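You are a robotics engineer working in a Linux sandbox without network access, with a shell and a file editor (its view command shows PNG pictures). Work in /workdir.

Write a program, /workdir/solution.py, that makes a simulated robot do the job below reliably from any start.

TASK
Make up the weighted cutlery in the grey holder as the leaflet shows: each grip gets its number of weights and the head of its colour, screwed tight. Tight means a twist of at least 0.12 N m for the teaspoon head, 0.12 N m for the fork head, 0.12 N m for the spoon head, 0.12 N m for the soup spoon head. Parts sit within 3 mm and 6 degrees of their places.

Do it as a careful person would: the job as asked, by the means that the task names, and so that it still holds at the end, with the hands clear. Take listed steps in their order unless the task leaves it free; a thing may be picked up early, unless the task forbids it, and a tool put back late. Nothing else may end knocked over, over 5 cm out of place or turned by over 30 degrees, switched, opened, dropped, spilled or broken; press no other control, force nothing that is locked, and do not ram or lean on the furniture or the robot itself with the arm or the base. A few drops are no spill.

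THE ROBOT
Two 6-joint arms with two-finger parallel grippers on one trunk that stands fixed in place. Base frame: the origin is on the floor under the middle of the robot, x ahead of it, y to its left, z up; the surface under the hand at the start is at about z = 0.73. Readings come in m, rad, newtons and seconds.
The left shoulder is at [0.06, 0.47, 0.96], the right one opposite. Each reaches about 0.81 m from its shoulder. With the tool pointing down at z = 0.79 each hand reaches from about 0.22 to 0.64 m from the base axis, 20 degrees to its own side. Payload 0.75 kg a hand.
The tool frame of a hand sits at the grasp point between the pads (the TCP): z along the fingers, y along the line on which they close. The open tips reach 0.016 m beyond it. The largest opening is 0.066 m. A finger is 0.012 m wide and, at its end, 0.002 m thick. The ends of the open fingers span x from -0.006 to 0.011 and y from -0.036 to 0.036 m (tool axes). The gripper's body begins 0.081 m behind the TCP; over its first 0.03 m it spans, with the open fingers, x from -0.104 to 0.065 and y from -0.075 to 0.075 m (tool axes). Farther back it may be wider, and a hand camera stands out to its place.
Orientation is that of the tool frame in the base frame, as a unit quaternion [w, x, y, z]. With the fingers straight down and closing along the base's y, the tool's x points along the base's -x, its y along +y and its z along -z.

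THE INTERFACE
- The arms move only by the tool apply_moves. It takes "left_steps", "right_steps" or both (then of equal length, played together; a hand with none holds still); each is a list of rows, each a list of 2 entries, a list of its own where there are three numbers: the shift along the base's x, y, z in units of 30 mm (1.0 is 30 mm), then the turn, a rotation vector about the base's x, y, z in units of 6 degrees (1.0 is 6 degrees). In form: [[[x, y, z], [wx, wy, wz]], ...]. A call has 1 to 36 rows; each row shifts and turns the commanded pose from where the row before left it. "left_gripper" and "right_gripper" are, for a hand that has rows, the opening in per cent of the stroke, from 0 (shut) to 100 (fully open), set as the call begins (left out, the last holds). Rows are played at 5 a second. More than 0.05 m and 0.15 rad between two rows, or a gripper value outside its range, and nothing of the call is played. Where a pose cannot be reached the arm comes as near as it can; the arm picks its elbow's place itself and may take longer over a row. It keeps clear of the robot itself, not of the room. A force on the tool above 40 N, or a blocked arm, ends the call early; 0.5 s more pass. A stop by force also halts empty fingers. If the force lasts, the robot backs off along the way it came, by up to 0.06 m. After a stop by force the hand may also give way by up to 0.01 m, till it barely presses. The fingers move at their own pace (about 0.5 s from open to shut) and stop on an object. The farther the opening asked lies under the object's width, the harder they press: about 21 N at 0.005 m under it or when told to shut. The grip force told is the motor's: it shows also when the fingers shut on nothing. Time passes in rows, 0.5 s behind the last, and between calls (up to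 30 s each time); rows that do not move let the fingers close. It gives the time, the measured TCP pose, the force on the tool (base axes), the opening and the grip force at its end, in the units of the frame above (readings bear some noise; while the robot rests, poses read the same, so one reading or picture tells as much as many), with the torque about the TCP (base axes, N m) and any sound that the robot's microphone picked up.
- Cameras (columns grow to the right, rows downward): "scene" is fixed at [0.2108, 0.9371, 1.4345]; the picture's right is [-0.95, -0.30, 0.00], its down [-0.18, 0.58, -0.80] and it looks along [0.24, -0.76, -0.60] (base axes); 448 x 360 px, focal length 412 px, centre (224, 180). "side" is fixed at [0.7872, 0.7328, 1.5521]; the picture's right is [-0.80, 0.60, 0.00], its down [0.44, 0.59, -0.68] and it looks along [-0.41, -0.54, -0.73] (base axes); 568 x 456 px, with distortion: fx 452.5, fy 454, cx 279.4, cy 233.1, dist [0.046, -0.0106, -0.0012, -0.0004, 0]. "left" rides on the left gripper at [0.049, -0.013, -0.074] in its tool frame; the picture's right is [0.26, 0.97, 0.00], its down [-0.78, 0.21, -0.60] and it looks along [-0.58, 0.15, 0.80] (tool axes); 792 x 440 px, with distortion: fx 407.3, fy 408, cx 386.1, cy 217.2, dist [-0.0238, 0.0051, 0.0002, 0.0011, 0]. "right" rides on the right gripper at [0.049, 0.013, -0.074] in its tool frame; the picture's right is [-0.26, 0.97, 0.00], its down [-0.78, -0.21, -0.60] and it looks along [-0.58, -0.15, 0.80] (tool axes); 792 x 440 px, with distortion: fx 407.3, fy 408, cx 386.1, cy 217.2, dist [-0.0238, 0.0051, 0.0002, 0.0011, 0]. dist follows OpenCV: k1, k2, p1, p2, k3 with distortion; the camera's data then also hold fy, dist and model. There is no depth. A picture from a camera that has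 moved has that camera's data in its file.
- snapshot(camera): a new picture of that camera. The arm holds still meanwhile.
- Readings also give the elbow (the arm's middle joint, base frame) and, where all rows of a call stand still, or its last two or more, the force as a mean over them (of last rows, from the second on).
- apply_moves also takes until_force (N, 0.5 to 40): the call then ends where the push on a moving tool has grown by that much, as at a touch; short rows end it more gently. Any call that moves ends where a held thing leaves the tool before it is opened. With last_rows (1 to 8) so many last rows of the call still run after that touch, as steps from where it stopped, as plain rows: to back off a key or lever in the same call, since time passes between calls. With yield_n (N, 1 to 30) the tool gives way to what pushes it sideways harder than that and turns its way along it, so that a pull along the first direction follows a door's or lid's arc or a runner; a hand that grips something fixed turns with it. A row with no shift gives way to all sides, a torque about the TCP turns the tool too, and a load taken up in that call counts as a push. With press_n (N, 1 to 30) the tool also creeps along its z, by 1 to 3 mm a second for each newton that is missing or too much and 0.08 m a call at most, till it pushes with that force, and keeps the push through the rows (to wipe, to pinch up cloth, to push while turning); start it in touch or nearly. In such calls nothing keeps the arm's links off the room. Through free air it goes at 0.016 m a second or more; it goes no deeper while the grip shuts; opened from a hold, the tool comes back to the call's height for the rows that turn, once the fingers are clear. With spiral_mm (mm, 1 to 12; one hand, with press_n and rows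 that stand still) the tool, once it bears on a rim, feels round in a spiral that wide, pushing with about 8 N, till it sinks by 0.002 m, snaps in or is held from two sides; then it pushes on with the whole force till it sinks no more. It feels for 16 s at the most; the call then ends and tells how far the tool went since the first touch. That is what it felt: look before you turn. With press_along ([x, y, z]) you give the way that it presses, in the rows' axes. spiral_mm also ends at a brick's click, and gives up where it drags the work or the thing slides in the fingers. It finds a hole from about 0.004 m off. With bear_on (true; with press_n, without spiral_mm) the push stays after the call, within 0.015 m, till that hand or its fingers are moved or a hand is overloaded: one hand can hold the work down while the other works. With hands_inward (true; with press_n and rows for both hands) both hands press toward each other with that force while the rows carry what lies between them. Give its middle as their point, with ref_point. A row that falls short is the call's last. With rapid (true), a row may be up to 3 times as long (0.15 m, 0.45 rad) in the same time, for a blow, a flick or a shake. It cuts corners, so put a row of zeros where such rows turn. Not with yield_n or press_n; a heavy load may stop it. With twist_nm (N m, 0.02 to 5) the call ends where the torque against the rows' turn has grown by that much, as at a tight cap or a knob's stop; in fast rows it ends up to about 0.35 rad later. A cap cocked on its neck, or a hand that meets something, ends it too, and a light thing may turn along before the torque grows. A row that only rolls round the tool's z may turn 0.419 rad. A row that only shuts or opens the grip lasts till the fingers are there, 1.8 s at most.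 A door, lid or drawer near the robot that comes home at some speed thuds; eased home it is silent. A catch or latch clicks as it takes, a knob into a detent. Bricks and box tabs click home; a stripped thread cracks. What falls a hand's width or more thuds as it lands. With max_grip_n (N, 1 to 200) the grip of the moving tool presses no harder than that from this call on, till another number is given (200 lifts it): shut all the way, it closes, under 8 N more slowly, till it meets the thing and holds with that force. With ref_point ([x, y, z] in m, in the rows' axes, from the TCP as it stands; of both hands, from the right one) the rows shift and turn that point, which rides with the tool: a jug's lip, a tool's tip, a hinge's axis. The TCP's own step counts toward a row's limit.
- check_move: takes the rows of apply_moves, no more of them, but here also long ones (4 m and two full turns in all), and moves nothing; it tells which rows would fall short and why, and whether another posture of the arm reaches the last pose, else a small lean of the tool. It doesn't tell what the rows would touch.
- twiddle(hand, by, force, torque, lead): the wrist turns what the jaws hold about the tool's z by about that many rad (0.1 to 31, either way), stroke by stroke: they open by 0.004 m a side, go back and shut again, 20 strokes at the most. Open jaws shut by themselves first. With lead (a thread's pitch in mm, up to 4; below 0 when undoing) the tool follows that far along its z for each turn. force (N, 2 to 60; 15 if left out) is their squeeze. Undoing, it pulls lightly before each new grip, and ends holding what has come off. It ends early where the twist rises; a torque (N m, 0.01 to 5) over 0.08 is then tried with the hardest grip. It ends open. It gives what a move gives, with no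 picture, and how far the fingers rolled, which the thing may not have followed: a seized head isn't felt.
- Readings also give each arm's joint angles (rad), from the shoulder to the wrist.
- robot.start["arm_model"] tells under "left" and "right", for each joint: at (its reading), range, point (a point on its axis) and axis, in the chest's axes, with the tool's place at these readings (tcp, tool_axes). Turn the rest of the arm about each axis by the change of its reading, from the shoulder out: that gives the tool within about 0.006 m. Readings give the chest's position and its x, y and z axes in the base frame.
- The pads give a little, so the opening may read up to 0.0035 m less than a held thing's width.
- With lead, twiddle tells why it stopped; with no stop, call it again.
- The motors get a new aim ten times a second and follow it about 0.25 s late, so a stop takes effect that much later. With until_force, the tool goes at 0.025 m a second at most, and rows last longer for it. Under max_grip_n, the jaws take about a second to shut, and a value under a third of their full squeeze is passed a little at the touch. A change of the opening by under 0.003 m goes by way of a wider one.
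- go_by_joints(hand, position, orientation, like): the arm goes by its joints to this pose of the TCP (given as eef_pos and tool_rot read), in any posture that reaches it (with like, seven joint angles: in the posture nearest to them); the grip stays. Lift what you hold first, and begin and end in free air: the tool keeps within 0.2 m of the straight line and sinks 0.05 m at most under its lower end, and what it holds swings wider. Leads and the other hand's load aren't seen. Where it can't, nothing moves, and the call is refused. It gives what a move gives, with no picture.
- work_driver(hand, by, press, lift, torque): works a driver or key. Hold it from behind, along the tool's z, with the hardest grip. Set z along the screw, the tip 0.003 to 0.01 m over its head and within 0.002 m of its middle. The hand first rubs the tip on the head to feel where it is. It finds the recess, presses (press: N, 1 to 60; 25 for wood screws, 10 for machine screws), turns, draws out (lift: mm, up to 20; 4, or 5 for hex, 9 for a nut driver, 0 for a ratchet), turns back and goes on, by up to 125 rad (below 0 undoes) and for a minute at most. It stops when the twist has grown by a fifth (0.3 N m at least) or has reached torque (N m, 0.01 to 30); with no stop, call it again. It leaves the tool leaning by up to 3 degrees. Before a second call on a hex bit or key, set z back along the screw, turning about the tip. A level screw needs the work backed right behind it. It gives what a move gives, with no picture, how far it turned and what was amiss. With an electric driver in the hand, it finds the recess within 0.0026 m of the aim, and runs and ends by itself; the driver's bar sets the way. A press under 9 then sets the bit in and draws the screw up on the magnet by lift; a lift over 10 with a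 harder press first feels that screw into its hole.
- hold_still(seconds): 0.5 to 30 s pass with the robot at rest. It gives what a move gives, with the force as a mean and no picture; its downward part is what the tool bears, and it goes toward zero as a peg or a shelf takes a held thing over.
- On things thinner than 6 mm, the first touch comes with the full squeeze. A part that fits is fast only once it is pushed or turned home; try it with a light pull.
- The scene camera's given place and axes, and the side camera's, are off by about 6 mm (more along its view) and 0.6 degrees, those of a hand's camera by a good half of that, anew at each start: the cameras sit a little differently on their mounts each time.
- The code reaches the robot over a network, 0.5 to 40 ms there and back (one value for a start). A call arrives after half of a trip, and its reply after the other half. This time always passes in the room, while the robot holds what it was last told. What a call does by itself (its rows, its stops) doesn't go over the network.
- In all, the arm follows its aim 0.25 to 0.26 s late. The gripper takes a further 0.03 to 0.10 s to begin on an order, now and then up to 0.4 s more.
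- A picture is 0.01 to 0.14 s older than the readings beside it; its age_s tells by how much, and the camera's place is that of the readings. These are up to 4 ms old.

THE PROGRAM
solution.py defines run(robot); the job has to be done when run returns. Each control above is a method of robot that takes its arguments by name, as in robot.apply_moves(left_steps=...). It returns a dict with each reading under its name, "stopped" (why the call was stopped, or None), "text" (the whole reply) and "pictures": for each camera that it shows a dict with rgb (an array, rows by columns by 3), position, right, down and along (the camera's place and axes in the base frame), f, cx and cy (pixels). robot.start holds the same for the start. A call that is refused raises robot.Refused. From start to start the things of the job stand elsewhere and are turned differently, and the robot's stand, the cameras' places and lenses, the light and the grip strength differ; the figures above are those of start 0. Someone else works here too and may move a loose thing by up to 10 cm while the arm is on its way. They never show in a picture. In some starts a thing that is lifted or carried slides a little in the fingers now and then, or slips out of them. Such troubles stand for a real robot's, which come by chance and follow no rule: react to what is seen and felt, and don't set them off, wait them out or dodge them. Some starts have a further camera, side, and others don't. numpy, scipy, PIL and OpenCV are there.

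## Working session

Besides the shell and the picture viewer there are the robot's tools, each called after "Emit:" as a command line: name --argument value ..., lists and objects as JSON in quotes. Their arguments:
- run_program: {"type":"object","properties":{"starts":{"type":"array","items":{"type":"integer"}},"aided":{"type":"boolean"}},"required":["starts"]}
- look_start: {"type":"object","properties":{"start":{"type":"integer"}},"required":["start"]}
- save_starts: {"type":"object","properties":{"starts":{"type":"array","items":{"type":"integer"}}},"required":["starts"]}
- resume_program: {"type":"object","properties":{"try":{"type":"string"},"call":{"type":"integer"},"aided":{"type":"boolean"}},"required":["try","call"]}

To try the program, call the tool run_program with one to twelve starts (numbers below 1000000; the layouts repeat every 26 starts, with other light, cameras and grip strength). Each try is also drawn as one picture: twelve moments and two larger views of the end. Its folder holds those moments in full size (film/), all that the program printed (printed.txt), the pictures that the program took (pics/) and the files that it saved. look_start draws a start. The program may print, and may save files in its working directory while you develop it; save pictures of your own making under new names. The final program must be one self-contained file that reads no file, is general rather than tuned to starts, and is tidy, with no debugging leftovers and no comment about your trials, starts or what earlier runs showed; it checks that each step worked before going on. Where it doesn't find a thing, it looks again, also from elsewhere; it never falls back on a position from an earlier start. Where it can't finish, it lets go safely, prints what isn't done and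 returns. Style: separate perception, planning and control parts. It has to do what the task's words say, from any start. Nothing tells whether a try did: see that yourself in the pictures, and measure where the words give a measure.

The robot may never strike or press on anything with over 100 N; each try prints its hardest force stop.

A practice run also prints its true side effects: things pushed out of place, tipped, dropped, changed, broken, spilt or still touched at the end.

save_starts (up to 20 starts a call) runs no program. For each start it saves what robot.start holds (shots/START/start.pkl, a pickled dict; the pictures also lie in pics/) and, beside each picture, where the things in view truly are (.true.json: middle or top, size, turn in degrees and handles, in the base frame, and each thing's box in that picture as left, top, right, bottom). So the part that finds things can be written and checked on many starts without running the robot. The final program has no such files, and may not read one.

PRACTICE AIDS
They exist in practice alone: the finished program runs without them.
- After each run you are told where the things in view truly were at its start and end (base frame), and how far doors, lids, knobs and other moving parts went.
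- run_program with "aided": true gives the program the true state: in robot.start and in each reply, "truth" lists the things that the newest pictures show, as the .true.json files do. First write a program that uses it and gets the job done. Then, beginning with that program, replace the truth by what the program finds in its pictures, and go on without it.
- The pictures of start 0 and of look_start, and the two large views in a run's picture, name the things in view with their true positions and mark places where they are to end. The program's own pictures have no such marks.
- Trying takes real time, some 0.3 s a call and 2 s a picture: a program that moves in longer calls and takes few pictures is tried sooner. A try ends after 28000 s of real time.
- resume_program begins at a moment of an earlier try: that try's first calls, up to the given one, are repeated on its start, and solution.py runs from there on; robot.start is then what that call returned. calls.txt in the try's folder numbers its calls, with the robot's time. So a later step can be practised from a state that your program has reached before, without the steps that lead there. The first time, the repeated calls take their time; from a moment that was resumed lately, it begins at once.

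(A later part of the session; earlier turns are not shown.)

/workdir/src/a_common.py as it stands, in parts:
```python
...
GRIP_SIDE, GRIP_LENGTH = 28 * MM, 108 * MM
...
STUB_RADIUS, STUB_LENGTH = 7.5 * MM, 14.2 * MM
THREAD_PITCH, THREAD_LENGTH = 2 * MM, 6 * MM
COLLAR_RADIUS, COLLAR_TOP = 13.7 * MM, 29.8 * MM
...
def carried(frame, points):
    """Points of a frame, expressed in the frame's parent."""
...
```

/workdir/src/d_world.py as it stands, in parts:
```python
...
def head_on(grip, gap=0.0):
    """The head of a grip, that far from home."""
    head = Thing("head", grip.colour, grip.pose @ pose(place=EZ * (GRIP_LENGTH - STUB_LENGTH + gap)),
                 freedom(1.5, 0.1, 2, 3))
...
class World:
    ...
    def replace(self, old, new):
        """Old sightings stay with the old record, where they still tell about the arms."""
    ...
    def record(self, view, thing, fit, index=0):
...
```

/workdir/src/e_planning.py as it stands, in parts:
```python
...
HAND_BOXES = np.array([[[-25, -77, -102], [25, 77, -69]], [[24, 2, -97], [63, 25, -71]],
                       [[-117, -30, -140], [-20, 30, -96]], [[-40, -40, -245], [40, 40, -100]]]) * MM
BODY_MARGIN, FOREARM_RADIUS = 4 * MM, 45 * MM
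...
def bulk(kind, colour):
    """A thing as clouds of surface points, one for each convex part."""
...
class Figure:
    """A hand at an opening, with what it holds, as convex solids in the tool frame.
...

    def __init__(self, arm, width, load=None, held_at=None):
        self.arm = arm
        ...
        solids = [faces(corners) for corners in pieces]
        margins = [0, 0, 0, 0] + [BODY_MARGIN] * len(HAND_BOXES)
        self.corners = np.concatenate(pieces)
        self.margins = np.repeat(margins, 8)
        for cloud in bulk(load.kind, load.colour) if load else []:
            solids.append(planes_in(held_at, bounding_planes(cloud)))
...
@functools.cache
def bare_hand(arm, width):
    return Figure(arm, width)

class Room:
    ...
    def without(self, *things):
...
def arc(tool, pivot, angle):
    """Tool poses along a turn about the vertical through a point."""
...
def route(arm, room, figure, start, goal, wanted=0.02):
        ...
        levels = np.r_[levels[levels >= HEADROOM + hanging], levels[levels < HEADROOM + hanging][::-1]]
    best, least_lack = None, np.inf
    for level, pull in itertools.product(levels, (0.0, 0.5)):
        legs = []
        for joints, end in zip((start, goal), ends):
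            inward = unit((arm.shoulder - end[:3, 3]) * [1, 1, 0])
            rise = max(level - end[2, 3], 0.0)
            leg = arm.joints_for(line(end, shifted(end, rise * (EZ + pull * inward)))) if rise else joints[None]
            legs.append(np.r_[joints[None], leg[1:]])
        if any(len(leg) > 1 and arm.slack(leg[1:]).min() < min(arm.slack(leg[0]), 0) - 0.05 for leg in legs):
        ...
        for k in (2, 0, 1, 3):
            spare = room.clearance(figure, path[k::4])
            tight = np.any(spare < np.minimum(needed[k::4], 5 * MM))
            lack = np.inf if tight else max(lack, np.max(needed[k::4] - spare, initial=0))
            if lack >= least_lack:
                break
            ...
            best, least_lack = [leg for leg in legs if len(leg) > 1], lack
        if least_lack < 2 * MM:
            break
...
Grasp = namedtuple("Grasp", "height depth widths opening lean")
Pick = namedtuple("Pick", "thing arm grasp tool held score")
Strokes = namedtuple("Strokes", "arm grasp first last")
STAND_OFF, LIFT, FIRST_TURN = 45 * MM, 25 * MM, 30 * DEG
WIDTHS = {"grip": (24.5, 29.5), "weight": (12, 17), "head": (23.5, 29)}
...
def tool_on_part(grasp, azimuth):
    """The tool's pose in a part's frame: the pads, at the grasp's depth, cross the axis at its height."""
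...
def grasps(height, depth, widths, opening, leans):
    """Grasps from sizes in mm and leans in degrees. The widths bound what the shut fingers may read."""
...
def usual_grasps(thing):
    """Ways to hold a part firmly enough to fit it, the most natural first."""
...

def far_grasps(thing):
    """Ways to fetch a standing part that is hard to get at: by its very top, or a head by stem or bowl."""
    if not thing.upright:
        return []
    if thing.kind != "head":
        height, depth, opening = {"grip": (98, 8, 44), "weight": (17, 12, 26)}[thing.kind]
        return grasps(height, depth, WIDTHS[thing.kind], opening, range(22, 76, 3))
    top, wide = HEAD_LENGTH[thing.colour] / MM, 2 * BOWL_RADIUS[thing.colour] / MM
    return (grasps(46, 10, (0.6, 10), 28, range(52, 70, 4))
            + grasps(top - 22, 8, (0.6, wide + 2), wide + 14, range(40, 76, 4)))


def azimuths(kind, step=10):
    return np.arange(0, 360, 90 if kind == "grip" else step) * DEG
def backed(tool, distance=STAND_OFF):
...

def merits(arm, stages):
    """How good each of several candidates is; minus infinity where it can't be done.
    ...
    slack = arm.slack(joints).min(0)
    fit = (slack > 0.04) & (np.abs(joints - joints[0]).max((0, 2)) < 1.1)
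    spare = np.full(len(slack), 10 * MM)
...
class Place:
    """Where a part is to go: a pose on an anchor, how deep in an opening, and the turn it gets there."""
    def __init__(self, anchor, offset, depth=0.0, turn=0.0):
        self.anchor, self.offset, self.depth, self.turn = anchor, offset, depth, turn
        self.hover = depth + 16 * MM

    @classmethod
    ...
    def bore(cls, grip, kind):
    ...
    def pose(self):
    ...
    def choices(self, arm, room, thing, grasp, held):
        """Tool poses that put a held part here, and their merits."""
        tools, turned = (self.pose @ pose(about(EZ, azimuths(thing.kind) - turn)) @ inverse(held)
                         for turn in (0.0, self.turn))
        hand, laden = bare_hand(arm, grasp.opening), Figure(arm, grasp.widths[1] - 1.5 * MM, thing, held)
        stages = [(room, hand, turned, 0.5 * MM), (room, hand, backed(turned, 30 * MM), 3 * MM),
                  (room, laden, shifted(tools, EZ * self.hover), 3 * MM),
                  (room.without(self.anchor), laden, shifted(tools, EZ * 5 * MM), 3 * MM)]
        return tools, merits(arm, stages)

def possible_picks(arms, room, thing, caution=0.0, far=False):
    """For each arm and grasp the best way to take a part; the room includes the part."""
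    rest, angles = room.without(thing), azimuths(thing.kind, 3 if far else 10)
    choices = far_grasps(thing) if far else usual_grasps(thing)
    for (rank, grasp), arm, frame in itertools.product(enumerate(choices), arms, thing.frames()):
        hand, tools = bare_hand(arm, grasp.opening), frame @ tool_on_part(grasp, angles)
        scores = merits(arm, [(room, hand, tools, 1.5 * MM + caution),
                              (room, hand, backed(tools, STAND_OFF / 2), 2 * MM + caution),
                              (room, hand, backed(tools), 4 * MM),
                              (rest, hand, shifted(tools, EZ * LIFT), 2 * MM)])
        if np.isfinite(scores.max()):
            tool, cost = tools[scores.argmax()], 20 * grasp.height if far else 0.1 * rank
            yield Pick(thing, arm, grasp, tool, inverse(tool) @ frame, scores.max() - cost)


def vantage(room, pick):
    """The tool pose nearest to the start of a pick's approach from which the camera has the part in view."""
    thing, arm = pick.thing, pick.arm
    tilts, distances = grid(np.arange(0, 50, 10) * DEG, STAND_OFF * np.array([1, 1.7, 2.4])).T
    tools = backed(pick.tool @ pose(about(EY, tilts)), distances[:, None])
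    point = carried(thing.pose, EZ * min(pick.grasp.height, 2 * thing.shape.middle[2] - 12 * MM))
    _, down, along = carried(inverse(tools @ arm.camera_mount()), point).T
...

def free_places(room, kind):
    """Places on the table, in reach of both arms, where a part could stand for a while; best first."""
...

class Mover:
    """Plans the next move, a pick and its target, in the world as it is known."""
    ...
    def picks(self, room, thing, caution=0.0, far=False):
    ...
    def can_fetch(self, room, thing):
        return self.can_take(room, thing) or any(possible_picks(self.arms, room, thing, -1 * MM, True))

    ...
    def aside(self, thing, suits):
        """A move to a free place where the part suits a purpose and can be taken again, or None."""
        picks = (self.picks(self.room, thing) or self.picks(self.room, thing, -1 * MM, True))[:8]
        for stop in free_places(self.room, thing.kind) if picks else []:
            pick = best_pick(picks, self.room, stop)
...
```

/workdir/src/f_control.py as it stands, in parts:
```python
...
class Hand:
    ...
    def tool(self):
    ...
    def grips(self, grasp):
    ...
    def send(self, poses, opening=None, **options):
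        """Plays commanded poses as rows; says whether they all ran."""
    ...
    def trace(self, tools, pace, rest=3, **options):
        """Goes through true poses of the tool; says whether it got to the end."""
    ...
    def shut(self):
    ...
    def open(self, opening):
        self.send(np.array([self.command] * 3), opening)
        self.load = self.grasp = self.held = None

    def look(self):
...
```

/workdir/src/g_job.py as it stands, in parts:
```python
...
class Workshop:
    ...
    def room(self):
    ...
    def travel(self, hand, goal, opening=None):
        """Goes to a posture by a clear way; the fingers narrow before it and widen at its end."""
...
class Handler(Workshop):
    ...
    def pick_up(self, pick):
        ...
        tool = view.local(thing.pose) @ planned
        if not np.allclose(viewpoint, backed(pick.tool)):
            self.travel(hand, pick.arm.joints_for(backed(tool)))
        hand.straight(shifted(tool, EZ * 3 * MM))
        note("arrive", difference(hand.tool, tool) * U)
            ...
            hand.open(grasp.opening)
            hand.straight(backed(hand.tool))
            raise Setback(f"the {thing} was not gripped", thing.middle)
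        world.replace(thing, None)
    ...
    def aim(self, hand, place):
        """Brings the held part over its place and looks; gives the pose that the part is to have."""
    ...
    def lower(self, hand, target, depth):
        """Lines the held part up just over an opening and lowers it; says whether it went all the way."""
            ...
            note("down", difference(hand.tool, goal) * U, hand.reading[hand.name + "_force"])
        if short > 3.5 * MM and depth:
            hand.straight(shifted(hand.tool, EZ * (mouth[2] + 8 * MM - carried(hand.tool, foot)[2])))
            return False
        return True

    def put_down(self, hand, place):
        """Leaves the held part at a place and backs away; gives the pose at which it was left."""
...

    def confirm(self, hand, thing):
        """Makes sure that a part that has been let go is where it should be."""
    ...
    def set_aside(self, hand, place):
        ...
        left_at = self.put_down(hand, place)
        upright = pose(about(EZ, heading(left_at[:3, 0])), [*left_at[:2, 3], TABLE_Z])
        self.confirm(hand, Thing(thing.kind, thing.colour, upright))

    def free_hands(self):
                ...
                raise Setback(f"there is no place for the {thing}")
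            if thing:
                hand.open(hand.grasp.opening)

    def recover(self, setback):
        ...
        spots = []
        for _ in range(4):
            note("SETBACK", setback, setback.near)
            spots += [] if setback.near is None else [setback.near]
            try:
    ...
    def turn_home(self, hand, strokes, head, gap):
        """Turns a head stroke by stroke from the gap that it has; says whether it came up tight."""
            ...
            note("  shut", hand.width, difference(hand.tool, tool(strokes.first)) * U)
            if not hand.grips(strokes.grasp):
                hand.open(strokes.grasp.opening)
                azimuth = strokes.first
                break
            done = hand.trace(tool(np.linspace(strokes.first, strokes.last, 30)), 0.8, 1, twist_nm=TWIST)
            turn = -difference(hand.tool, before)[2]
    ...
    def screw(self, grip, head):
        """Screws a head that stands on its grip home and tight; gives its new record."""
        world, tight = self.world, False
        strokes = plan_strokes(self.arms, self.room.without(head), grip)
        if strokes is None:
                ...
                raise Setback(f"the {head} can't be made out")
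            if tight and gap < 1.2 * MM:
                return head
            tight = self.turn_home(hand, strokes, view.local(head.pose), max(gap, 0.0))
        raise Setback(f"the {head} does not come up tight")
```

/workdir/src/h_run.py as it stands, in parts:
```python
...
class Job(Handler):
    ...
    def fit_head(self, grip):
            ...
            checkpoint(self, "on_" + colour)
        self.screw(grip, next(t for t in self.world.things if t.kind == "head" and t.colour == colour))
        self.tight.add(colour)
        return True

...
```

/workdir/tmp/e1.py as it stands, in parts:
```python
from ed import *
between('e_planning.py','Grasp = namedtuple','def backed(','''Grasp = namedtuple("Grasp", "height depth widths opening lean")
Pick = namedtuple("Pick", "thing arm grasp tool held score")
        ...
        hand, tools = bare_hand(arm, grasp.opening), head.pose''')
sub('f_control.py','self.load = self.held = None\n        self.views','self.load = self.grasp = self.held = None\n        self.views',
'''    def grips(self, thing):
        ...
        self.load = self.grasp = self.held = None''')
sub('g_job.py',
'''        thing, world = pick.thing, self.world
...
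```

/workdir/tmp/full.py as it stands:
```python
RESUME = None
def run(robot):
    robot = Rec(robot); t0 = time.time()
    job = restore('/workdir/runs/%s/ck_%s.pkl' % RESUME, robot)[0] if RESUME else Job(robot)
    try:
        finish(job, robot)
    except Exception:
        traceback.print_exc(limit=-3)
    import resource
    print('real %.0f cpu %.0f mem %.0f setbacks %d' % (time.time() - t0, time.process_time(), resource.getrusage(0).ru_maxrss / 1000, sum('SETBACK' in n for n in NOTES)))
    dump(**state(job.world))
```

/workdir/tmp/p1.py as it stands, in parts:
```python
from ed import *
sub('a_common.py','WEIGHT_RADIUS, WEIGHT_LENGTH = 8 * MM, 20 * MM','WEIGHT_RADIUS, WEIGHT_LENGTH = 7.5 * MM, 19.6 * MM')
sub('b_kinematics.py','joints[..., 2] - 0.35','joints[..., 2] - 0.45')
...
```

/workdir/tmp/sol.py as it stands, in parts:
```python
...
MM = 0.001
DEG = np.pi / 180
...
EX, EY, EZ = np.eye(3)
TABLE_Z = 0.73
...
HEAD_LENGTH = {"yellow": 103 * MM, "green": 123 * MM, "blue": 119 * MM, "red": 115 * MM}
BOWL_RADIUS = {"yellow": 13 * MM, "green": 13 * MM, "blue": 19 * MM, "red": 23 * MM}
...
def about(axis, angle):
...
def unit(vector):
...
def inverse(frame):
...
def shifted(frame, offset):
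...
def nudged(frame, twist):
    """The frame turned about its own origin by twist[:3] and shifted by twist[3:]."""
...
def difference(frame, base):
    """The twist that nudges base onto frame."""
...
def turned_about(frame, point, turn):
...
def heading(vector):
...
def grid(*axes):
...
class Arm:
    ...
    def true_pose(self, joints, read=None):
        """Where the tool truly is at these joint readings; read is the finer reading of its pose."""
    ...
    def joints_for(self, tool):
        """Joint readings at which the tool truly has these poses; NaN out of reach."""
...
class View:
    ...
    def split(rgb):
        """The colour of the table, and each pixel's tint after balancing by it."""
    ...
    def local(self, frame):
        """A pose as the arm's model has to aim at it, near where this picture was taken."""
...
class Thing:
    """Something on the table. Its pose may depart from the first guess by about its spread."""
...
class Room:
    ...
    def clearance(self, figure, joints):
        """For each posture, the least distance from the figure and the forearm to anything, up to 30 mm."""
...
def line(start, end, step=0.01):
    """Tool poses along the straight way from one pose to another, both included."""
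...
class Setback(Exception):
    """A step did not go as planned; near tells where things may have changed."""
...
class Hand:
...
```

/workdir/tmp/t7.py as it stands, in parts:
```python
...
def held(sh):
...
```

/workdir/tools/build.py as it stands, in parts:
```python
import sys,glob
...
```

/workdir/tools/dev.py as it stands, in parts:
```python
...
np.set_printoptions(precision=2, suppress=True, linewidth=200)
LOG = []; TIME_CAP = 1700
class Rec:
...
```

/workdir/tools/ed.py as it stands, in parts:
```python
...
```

View /workdir/tmp/v.png

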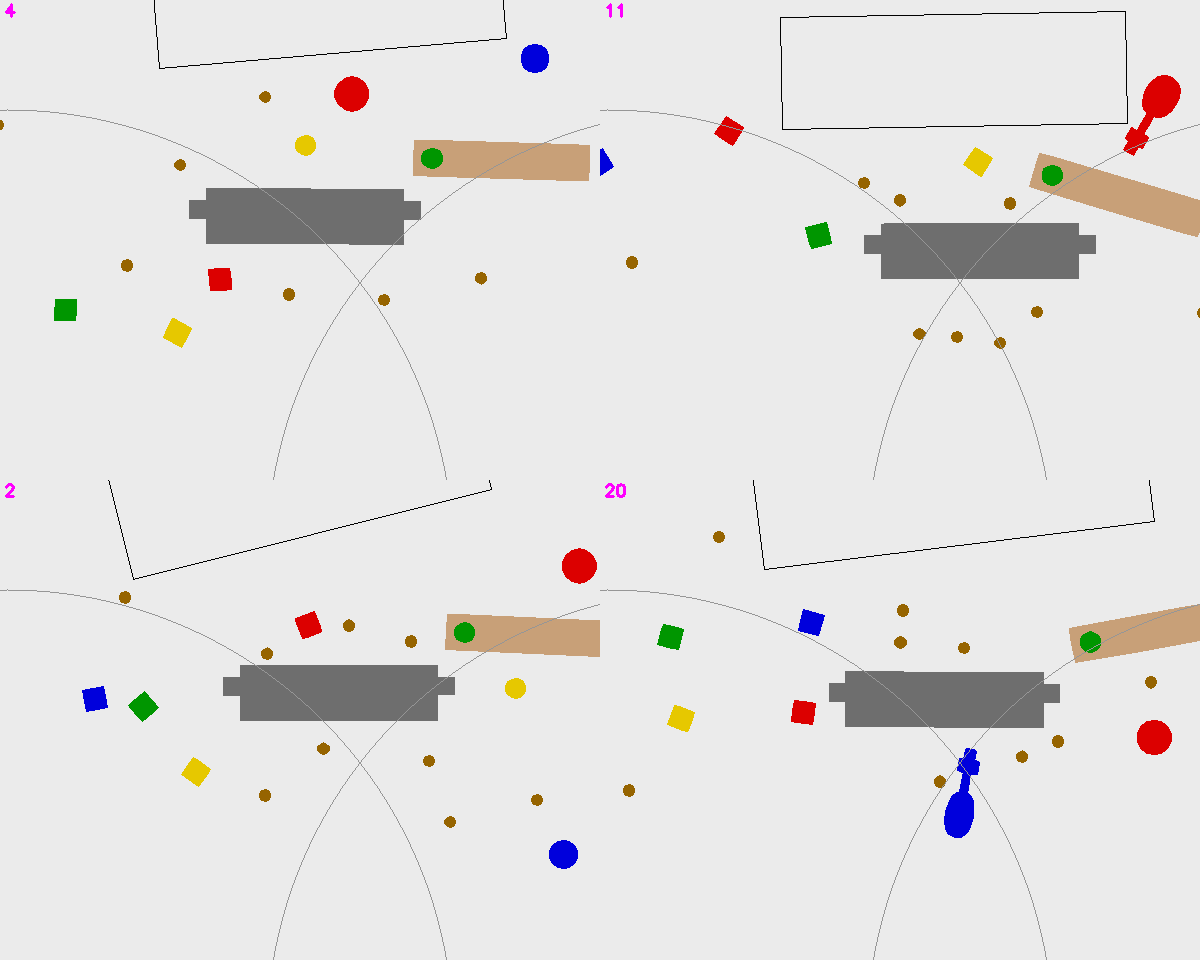

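```bash
cd /workdir; cat > tmp/e2.py <<'E'
from ed import *
sub('e_planning.py',
'def __init__(self, arm, width, load=None, held_at=None):','def __init__(self, arm, width, load=None, held_at=None, margin=BODY_MARGIN):',
'[BODY_MARGIN] * len(HAND_BOXES)','[margin] * len(HAND_BOXES)',
'''def bare_hand(arm, width):
    return Figure(arm, width)''','''def bare_hand(arm, width, margin=BODY_MARGIN):
    return Figure(arm, width, margin=margin)''',
'"thing arm grasp tool held score"','"thing arm grasp tool way_out held score"',
'def merits(arm, stages):','def merits(arm, stages, least_slack=0.04):','(slack > 0.04) &','(slack > least_slack) &',
'''        self.hover = depth + 16 * MM
''','''        self.standing = offset[2, 2] > 0.8
        self.hover = depth + (16 if self.standing else 30) * MM
''',
'''        tools, turned = (self.pose @ pose(about(EZ, azimuths(thing.kind) - turn)) @ inverse(held)
                         for turn in (0.0, self.turn))
''','''        spins, nearly = (azimuths(thing.kind), 5 * MM) if self.standing else (np.zeros(1), 18 * MM)
        tools, turned = (self.pose @ pose(about(EZ, spins - turn)) @ inverse(held) for turn in (0.0, self.turn))
''',
'shifted(tools, EZ * 5 * MM), 3 * MM)]','shifted(tools, EZ * nearly), 3 * MM)]',
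'self.picks(self.room, thing, -1 * MM, True)','self.picks(self.room, thing, far=True)',
'possible_picks(self.arms, room, thing, -1 * MM, True)','possible_picks(self.arms, room, thing, far=True)',
'free_places(self.room, thing.kind)','free_places(self.room, thing)',
)
between('e_planning.py','def far_grasps','def azimuths','''def far_grasps(thing):
    """Ways to fetch a part that is hard to get at: by its very top, or from any side if it lies."""
    if not thing.upright:
        return [usual_grasps(thing)[0]._replace(depth=9 * MM, lean=lean * DEG) for lean in range(-128, 129, 8)]
    if thing.kind != "head":
        height, depth, opening = {"grip": (98, 8, 44), "weight": (18.5, 12, 27)}[thing.kind]
        return grasps(height, depth, WIDTHS[thing.kind], opening, range(22, 66, 2))
    top, wide = HEAD_LENGTH[thing.colour] / MM, 2 * BOWL_RADIUS[thing.colour] / MM
    return grasps(top - 20, 8, (0.6, wide + 2), wide + 14, range(30, 76, 4))


''')
between('e_planning.py','def possible_picks','def vantage','''def possible_picks(arms, room, thing, caution=0.0, far=False):
    """For each arm and grasp the best way to take a part; the room includes the part.

    A far grasp is approached from above, and may go closer to things and to the joints' ends.
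    """
    choices, step, margin, slack = (far_grasps, 3, 1 * MM, 0.005) if far else (usual_grasps, 10, BODY_MARGIN, 0.04)
    rest = room.without(thing)
    for (rank, grasp), arm, frame in itertools.product(enumerate(choices(thing)), arms, thing.frames()):
        hand, tools = bare_hand(arm, grasp.opening, margin), frame @ tool_on_part(grasp, azimuths(thing.kind, step))
        ways_out = STAND_OFF * (np.tile(EZ, (len(tools), 1)) if far else -tools[:, :3, 2])
        scores = merits(arm, [(room, hand, tools, 1.5 * MM + caution),
                              (room, hand, shifted(tools, ways_out / 2), 2 * MM + caution),
                              (room, hand, shifted(tools, ways_out), 4 * MM),
                              (rest, hand, shifted(tools, EZ * LIFT), 2 * MM)], slack)
        best = scores.argmax()
        if np.isfinite(scores[best]):
            yield Pick(thing, arm, grasp, tools[best], ways_out[best], inverse(tools[best]) @ frame,
                       scores[best] - (0 if far else 0.1 * rank))


''')
between('e_planning.py','def free_places','class Mover','''def free_places(room, thing):
    """Places on the table, in reach of both arms, where a part could rest for a while; best first.

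    A lying part may also be laid down again, turned so that its upper end points towards the robot.
    """
    spots = grid(np.arange(0.27, 0.46, 0.02), np.arange(-0.40, 0.50, 0.02), [TABLE_Z])
    gaps = np.array([np.linalg.norm(room.points[::2, :2] - spot[:2], axis=1).min(initial=1.0) for spot in spots])
    scores = np.minimum(gaps, 0.08) - 0.12 * np.linalg.norm(spots[:, :2] - [0.35, 0.0], axis=1)
    chosen = []
    for spot in spots[[k for k in np.argsort(-scores) if gaps[k] > 0.035]]:
        if len(chosen) < 20 and all(np.linalg.norm(spot - other) > 0.05 for other in chosen):
            chosen.append(spot)
    yaws = np.array([0, 30, 60] if thing.kind == "grip" else [0]) * DEG
    frames = [pose(about(EZ, yaw), spot) for spot in chosen for yaw in yaws]
    for spot, yaw in itertools.product([] if thing.upright else chosen, np.array([90, -90, 135, -135, 180]) * DEG):
        turned = turned_about(thing.pose, thing.middle, about(EZ, yaw - heading(thing.pose[:3, 2])))
        frames.append(shifted(turned, (spot - thing.middle) * [1, 1, 0]))
    return [Place(None, frame) for frame in frames]


''')
sub('g_job.py','free_places(self.room, thing.kind)','free_places(self.room, thing)',
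'''        if not np.allclose(viewpoint, backed(pick.tool)):
            self.travel(hand, pick.arm.joints_for(backed(tool)))
''','''        if not np.allclose(viewpoint, shifted(pick.tool, pick.way_out)):
            self.travel(hand, pick.arm.joints_for(shifted(tool, pick.way_out)))
''',
'''            hand.straight(backed(hand.tool))
            raise Setback(f"the {thing} was not''','''            hand.straight(shifted(hand.tool, pick.way_out))
            raise Setback(f"the {thing} was not''',
'''        upright = pose(about(EZ, heading(left_at[:3, 0])), [*left_at[:2, 3], TABLE_Z])
        self.confirm(hand, Thing(thing.kind, thing.colour, upright))''','''        resting = nudged(place.pose, difference(left_at, place.pose) * [0, 0, 1, 1, 1, 0])
        part = Thing(thing.kind, thing.colour, resting)
        part.end_known = thing.end_known
        self.confirm(hand, part)''')
E
./py tmp/e2.py && python3 tools/build.py tools/dev.py tmp/full.py && python3 tools/undef.py; time ./py tools/plansim.py 2 4 11 20 0 17 2>&1 | cut -c1-420
```

```text
2239 lines
unused aligning
unused copy
unused wrapped
unused os
4 [rHl58*95>0.33,0.02] [yHl38>0.35,-0.12] yGl10 gGl10 bGl30 rGl45 Wl0 Wl10 Wl10 Wl20 Wl38 Wl20 Wr20 Wr20 Wr20 Wr20 [gHr38>0.31,0.16] gHl50 (l70) yHl34 (l130) bHr46 (r75) rHr50 (r45) t=30/6
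2 [Wr30>0.35,0.00] [Wl10>0.27,-0.04] [rGl38>0.27,0.06] [Wl38*18>0.29,0.16] yGl10 gGl20 bGl38 rGr20 Wl20 Wl20 Wl20 Wr30 Wr30 Wl30 Wr20 Wr20 Wr20 Wr38 [gHr30*103>0.35,0.00] gHl46 (l135) bHr46 (r100) rHr46 (r55) [yHr46>0.35,0.00] yHl50 (l120) t=43/6
11 [Wr20>0.27,0.04] [rHr128>0.33,0.12] yGl45 gGl20 bGl38 [rGl10>0.27,-0.10] rGr10 Wl10 Wl20 Wl30 Wr20 Wr10 Wr10 Wr0 Wr10 Wr0 Wr0 bHr42 (l95) gHr50 (l105) [yHr50>0.35,0.00] yHl50 (l130) [rHl55>0.35,0.00] NOROUTE rHr46 (r85) t=40/6
20 [Wl36*18>0.29,-0.08] [Wl20>0.35,0.10] [Wl42*18>0.27,0.08] yGl10 gGl20 bGl38 [rGl30>0.35,-0.14] rGr10 Wl10 Wl30 Wl20 Wr30 Wl30 Wl30 Wr10 Wr10 Wr20 Wr10 bHr60 (l100) [gHr46>0.35,0.00] gHl46 (l100) rHr50 (r55) [yHr50>0.35,0.00] yHl50 (l120) t=39/6
0 [gHr46>0.29,-0.04] yGl10 gGl10 rGl20 [rHr34*95>0.27,0.06] bGl10 Wl0 Wl0 Wl10 Wl10 Wl10 Wl10 Wr20 Wr30 Wr20 Wr20 rHl50 (l55) NOROUTE [bHr46>0.33,0.18] bHl46 (l75) [gHr50>0.37,-0.10] gHl50 (l100) yHl50 (l125) t=40/6
17 [Wl45>0.35,0.04] [Wl30>0.27,0.08] bGr30 yGl10 gGl10 rGl30 Wl0 Wl0 Wl0 Wl10 Wl10 Wl10 Wr20 Wr10 Wr30 [gHr38>0.35,0.00] NOROUTE Wr38 gHl42 (l90) bHr50 (r110) [yHr50>0.35,0.00] yHl42 (l120) rHr50 (r55) t=34/5
real	1m56.838s
user	3m39.759s
sys	0m1.875s
```

```bash
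cd /workdir; cat > tmp/t14.py <<'E'
from plansim import *
import plansim
R=surveys(); r0=route
def rr(arm,room,fig,a,b,wanted=.02):
    out=r0(arm,room,fig,a,b,wanted)
    if out is None:
        E=arm.true_pose(np.array([a,b])); print('NOROUTE',arm.hand,'from',a,E[0,:3,3],E[0,:3,2],'to',b,E[1,:3,3],E[1,:3,2],'clear',room.clearance(fig,np.array([a,b]))*1000,'slack',arm.slack(np.array([a,b])),len(fig.solids))
        for q,e in zip((a,b),E):
            for pull in (0,.5):
                inward=unit((arm.shoulder-e[:3,3])*[1,1,0]); leg=arm.joints_for(line(e,shifted(e,.15*(EZ+pull*inward)),.015)); print('   ',pull,arm.slack(leg),'\n       ',room.clearance(fig,np.nan_to_num(leg))*1000)
    return out
plansim.route=rr
def one(s): simulate(ck(R[s],'survey')[0].world)
import multiprocessing as mp
with mp.Pool(2) as p: p.map(one,[int(a) for a in sys.argv[1:]],1)
E
./py tmp/t14.py 0 17 11
```

```text
NOROUTE left from [ 0.64  0.57  1.57  1.06  0.64 -1.59] [0.47 0.05 0.89] [ 0.13 -0.75 -0.64] to [ 1.13  0.62  1.42 -1.1   0.9   1.69] [0.43 0.02 0.9 ] [ 0.76 -0.04 -0.65] clear [10.82 11.71] slack [0.49 0.6 ] 8
    0 [0.49 0.5  0.52 0.54 0.55 0.58 0.6  0.62 0.65 0.67 0.7  0.73] 
        [10.82  5.78  2.74  2.97  4.53  9.23 14.41 22.95 30.   30.   30.   30.  ]
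    0.5 [0.49 0.49 0.51 0.52 0.53 0.54 0.56 0.58 0.59 0.61 0.63 0.66 0.68] 
        [10.82  9.04  4.89  7.59 11.85 20.75 30.   30.   30.   30.   30.   30.   30.  ]
    0 [0.6  0.62 0.64 0.66 0.67 0.69 0.7  0.72 0.73 0.73 0.74 0.7 ] 
        [11.7   9.85  9.2   9.59 13.   20.7  29.5  30.   30.   30.   30.   30.  ]
    0.5 [0.6  0.64 0.67 0.71 0.75 0.78 0.82 0.84 0.86 0.88 0.9  0.92 0.94] 
        [11.7  10.91 10.5  14.44 21.8  30.   30.   30.   30.   30.   30.   30.   30.  ]
NOROUTE right from [ 1.28  0.85  1.31 -0.77  1.06  1.87] [0.33 0.   0.79] [ 0.61 -0.11 -0.79] to [ 0.57  0.94  1.13  0.42  0.48 -0.62] [ 0.59 -0.08  0.79] [ 0.4   0.47 -0.79] clear [ 9.65 17.92] slack [0.37 0.29] 8
    0 [0.37 0.4  0.42 0.45 0.47 0.49 0.51 0.53 0.55 0.57 0.58 0.6 ] 
        [ 9.65  8.69  5.17  5.32  5.01  5.16  6.7  13.51 24.13 30.   30.   30.  ]
    0.5 [0.37 0.41 0.46 0.5  0.54 0.58 0.62 0.66 0.7  0.73 0.77 0.81 0.84] 
        [ 9.65  7.69  3.16  3.78  6.72  9.5  12.69 20.23 30.   30.   30.   30.   30.  ]
    0 [0.29 0.31 0.34 0.36 0.38 0.4  0.42 0.44 0.45 0.47 0.48 0.49] 
        [17.91 21.02 26.07 30.   30.   30.   30.   30.   30.   30.   30.   30.  ]
    0.5 [0.29 0.33 0.34 0.34 0.35 0.36 0.37 0.38 0.39 0.41 0.42 0.44 0.46] 
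        [17.91 17.73 23.04 26.69 27.84 30.   30.   30.   30.   30.   30.   30.   30.  ]
NOROUTE left from [ 1.38  0.88  1.49 -1.27  1.02  2.24] [ 0.32 -0.    0.78] [ 0.82 -0.   -0.57] to [-0.11 -0.39  1.99 -0.05  1.55 -0.09] [0.3  0.5  1.05] [-0. -0. -1.] clear [11.18 30.  ] slack [0.35 0.65] 8
    0 [0.35 0.38 0.41 0.44 0.47 0.5  0.53 0.55 0.58 0.6  0.63 0.65] 
        [11.18 10.6   5.61  4.23  3.29  5.57 11.48 16.63 23.49 30.   30.   30.  ]
    0.5 [0.35 0.39 0.43 0.48 0.52 0.56 0.61 0.65 0.69 0.7  0.71 0.73 0.74] 
        [11.18  9.06  5.2   2.98 -0.06  0.63 13.13 12.11 23.21 30.   30.   30.   30.  ]
    0 [0.65 0.6  0.55 0.5  0.45 0.41 0.36 0.31 0.26 0.2  0.15] 
        [30. 30. 30. 30. 30. 30. 30. 30. 30. 30. 30.]
    0.5 [0.65 0.61 0.56 0.51 0.47 0.42 0.38 0.33 0.28 0.24 0.19 0.15 0.1 ] 
        [30. 30. 30. 30. 30. 30. 30. 30. 30. 30. 30. 30. 30.]
```

```bash
cd /workdir; cat > tmp/e3.py <<'E'
from ed import *
sub('e_planning.py',
'''    for level, pull in itertools.product(levels, (0.0, 0.5)):
        legs = []
        for joints, end in zip((start, goal), ends):
            inward = unit((arm.shoulder - end[:3, 3]) * [1, 1, 0])
            rise = max(level - end[2, 3], 0.0)
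            leg = arm.joints_for(line(end, shifted(end, rise * (EZ + pull * inward)))) if rise else joints[None]
''','''    inward, backward = unit((arm.shoulder - ends[:, :3, 3]) * [1, 1, 0]), -ends[:, :3, 2] * [1, 1, 0]
    for level, slants in itertools.product(levels, (0.0 * inward, 0.5 * inward, backward)):
        legs = []
        for joints, end, slant in zip((start, goal), ends, slants):
            rise = max(level - end[2, 3], 0.0)
            leg = arm.joints_for(line(end, shifted(end, rise * (EZ + slant)))) if rise else joints[None]
''')
E
./py tmp/e3.py && python3 tools/build.py tools/dev.py tmp/full.py && ./py tmp/t14.py 0 17 11; grep -n "stroke\|gap" runs/015_start13/notes.txt | sed -n 1,26p | cut -c1-220
```

```text
2239 lines
NOROUTE left from [ 1.38  0.88  1.49 -1.27  1.02  2.24] [ 0.32 -0.    0.78] [ 0.82 -0.   -0.57] to [-0.11 -0.39  1.99 -0.05  1.55 -0.09] [0.3  0.5  1.05] [-0. -0. -1.] clear [11.18 30.  ] slack [0.35 0.65] 8
    0 [0.35 0.38 0.41 0.44 0.47 0.5  0.53 0.55 0.58 0.6  0.63 0.65] 
        [11.18 10.6   5.61  4.23  3.29  5.57 11.48 16.63 23.49 30.   30.   30.  ]
    0.5 [0.35 0.39 0.43 0.48 0.52 0.56 0.61 0.65 0.69 0.7  0.71 0.73 0.74] 
        [11.18  9.06  5.2   2.98 -0.06  0.63 13.13 12.11 23.21 30.   30.   30.   30.  ]
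    0 [0.65 0.6  0.55 0.5  0.45 0.41 0.36 0.31 0.26 0.2  0.15] 
        [30. 30. 30. 30. 30. 30. 30. 30. 30. 30. 30.]
    0.5 [0.65 0.61 0.56 0.51 0.47 0.42 0.38 0.33 0.28 0.24 0.19 0.15 0.1 ] 
        [30. 30. 30. 30. 30. 30. 30. 30. 30. 30. 30. 30. 30.]
196:[442] strokes left 50 35 -30
197:[447] gap 7.48 False
199:[452]   stroke 65 of 65 sunk 0 [ 0.09  0.21  0.41  0.32 -1.45  1.11] [4.1, -4.8, -1.3] [0.04, -0.04, 0.22] []
201:[457]   stroke 65 of 65 sunk 0.3612 [ 0.43  0.29  0.35  0.4  -1.42 -0.17] [3.1, -4.0, -3.4] [0.04, -0.1, 0.14] []
203:[462]   stroke 65 of 65 sunk 0.7225 [ 0.24  0.21  0.47  0.34 -1.27 -0.12] [2.0, -4.0, -1.9] [0.08, -0.02, 0.13] []
205:[468]   stroke 65 of 65 sunk 1.083 [-0.2  -0.14  0.24  0.39 -1.    0.77] [3.1, -4.9, -1.8] [0.05, -0.01, 0.16] []
207:[472]   stroke 64 of 65 sunk 1.443 [ 0.31  0.3  -0.07 -0.14 -1.56 -1.21] [2.3, -3.7, -3.6] [0.05, -0.07, 0.13] []
209:[477]   stroke 65 of 65 sunk 1.801 [ 0.24  0.04  0.45  0.34 -1.82  0.77] [2.0, -3.8, -1.4] [0.1, 0.08, 0.16] []
211:[482]   stroke 65 of 65 sunk 2.163 [ 0.16 -0.19  0.23  0.4  -1.9  -0.43] [2.4, -3.3, -0.9] [0.14, 0.08, 0.18] []
213:[486]   stroke 65 of 65 sunk 2.522 [ 0.23  0.24  0.28 -0.83 -0.89 -1.99] [2.6, -5.0, -3.0] [0.06, 0.0, 0.17] []
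215:[490]   stroke 65 of 65 sunk 2.885 [ 0.21 -0.15  0.4  -0.51 -1.47 -0.82] [3.2, -4.8, -2.8] [0.03, -0.04, 0.17] []
217:[495]   stroke 65 of 65 sunk 3.247 [ 0.03 -0.09  0.28  0.58 -1.81  0.61] [1.6, -3.8, -0.3] [0.07, 0.04, 0.18] []
219:[500]   stroke 65 of 65 sunk 3.608 [ 0.5   0.07  0.46 -0.23 -0.67 -0.08] [3.3, -3.3, -1.4] [-0.07, -0.15, 0.14] []
221:[506]   stroke 65 of 65 sunk 3.971 [ 0.35  0.1   0.19  0.58 -1.08 -1.21] [4.7, -5.2, -3.1] [-0.02, -0.08, 0.16] []
223:[511]   stroke 65 of 65 sunk 4.332 [ 0.16 -0.33  0.51  0.33 -1.19  0.24] [2.4, -3.1, -2.3] [0.05, 0.01, 0.2] []
225:[517]   stroke 65 of 65 sunk 4.692 [ 0.25 -0.23  0.37  0.61 -1.44  0.54] [3.2, -4.0, -0.9] [0.11, 0.07, 0.19] []
227:[523]   stroke 65 of 65 sunk 5.052 [ 0.36 -0.19  0.31  0.79 -1.26  0.03] [2.1, -3.7, -1.6] [0.13, 0.03, 0.16] []
229:[529]   stroke 65 of 65 sunk 5.414 [ 0.26  0.    0.44  0.69 -1.12  0.38] [3.1, -4.7, -2.2] [0.1, -0.18, 0.21] []
232:[535]   stroke 21 of 65 sunk 5.776 [-1.18  0.15  0.37 -0.37  0.58  2.74] [-3.7, 5.0, -0.8] [-0.13, -0.02, -0.13] []
234:[542]   stroke 65 of 65 sunk 5.893 [-0.83  0.61  0.59  1.48 -1.37  1.46] [2.9, -5.9, -7.0] [0.15, -0.01, 0.45] []
236:[549]   stroke 65 of 65 sunk 6.252 [-0.98  0.65  0.64  1.98 -1.37  1.72] [4.0, -6.8, -8.0] [0.16, -0.02, 0.48] []
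239:[556]   stroke 1 of 65 sunk 6.612 [ 0.44 -0.03  0.67  0.12 -1.12  3.03] [-4.2, 9.6, -0.8] [-0.1, -0.03, -0.09] []
242:[562]   stroke 6 of 65 sunk 6.619 [-0.98  0.17  0.17 -0.1   0.58  2.62] [-4.4, 8.6, -0.8] [-0.08, -0.06, -0.14] []
243:[566] gap 1.813 True
245:[572]   stroke 64 of 65 sunk 0 [-1.23  1.44  0.17  0.97  0.29  1.  ] [5.6, -8.7, -8.6] [0.16, -0.04, 0.49] []
248:[578]   stroke 25 of 65 sunk 0.3562 [-1.7   0.37  0.17  1.33  1.24  4.75] [-2.2, 5.6, -1.4] [-0.12, -0.05, -0.11] []
```

```bash
cd /workdir; cat > tmp/e4.py <<'E'
from ed import *
sub('e_planning.py',
'''            spare = room.clearance(figure, path[k::4])
            tight = np.any(spare < np.minimum(needed[k::4], 5 * MM))
            lack = np.inf if tight else max(lack, np.max(needed[k::4] - spare, initial=0))
''','''            spare = room.clearance(figure, path[k::4])
            lack = np.max((needed[k::4] - spare) / np.maximum(spare - 1.5 * MM, 1e-9), initial=lack)
''','best, least_lack = None, np.inf','best, least_lack = None, 30.0','if least_lack < 2 * MM:','if least_lack < 0.15:')
sub('a_common.py','THREAD_PITCH, THREAD_LENGTH = 2 * MM, 6 * MM','THREAD_PITCH, THREAD_LENGTH, HEAD_SEAT = 2 * MM, 6 * MM, 95 * MM')
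sub('d_world.py','EZ * (GRIP_LENGTH - STUB_LENGTH + gap)','EZ * (HEAD_SEAT + gap)')
between('g_job.py','    def put_down','    def confirm','''    def let_go(self, hand, place):
        """Opens the fingers; says whether the part has left them. A weight has to drop down the bore."""
        thing, grasp = hand.load, hand.grasp
        if place.turn:
            hand.trace(arc(shifted(hand.tool, -EZ * 4 * MM), carried(hand.tool, hand.held[:3, 3]), -place.turn), 0.5)
        if not hand.grips(grasp):
            raise Setback(f"the {thing} has slipped", hand.tool[:3, 3])
        hand.open(grasp.opening)
        note("open", hand.reading["text"].split("heard")[1:])
        if place.anchor and thing.kind == "weight":
            hand.shut()
            note("dropped", hand.width)
            if hand.width > 5 * MM:
                return False
        hand.load = None
        return True

    def put_down(self, hand, place):
        """Leaves the held part at a place and backs away; gives the pose at which it was left."""
        for _ in range(3):
            if self.lower(hand, self.aim(hand, place), place.depth):
                left_at = hand.tool @ hand.held
                if self.let_go(hand, place):
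                    hand.straight(backed(hand.tool, 30 * MM), rest=2)
                    return left_at
            hand.straight(shifted(hand.tool, EZ * (place.depth + 8 * MM)))
        raise Setback(f"the {hand.load} does not go in")

''')
sub('g_job.py','''        if short > 3.5 * MM and depth:
            hand.straight(shifted(hand.tool, EZ * (mouth[2] + 8 * MM - carried(hand.tool, foot)[2])))
            return False
        return True
''','''        return short < 3.5 * MM or not depth
''',
'''            if thing:
                hand.open(hand.grasp.opening)
''','''            hand.load = None
''',
'''        """Screws a head that stands on its grip home and tight; gives its new record."""
        world, tight = self.world, False
''','''        """Screws a head that stands on its grip home; says whether it is tight.

        It is, if the gap is closed and the twist has stopped the hand, or the pads have slid round it.
        """
        world, tight = self.world, False
''',
'''        for _ in range(4):
            view = hand.look()
            world.replace(head, None)''','''        for rounds_left in (3, 2, 1, 0):
            view = hand.look()
            world.replace(head, None)''',
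'''            if tight and gap < 1.2 * MM:
                return head
            tight = self.turn_home(hand, strokes, view.local(head.pose), max(gap, 0.0))
        raise Setback(f"the {head} does not come up tight")''','''            closed = gap < 2.2 * MM
            if tight and closed or not rounds_left:
                return tight and closed
            tight = self.turn_home(hand, strokes, view.local(head.pose), max(gap, 0.0)) or closed''',
'''            if not hand.grips(strokes.grasp):
                hand.open(strokes.grasp.opening)
                azimuth = strokes.first
                break
''','''            if not hand.grips(strokes.grasp):
                hand.open(strokes.grasp.opening)
                hand.straight(backed(hand.tool))
                raise Setback("the collar was not gripped", head[:3, 3])
''')
sub('f_control.py','''        self.send(np.array([self.command] * 3), opening)
        self.load = self.grasp = self.held = None''','''        self.send(np.array([self.command] * 3), opening)''')
sub('e_planning.py','for cloud in bulk(load.kind, load.colour) if load else []:','for cloud in bulk(load.kind, load.colour) if load else []:')
sub('h_run.py','''        self.screw(grip, next(t for t in self.world.things if t.kind == "head" and t.colour == colour))
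        self.tight.add(colour)
''','''        if self.screw(grip, next(t for t in self.world.things if t.kind == "head" and t.colour == colour)):
            self.tight.add(colour)
''')
E
./py tmp/e4.py && sed -i 's/TIME_CAP = 1700/TIME_CAP = 330/' tools/dev.py && python3 tools/build.py tools/dev.py tmp/full.py && python3 tools/undef.py && ./py tmp/t14.py 0 11
```

```text
2245 lines
unused wrapped
unused os
unused copy
unused aligning
```

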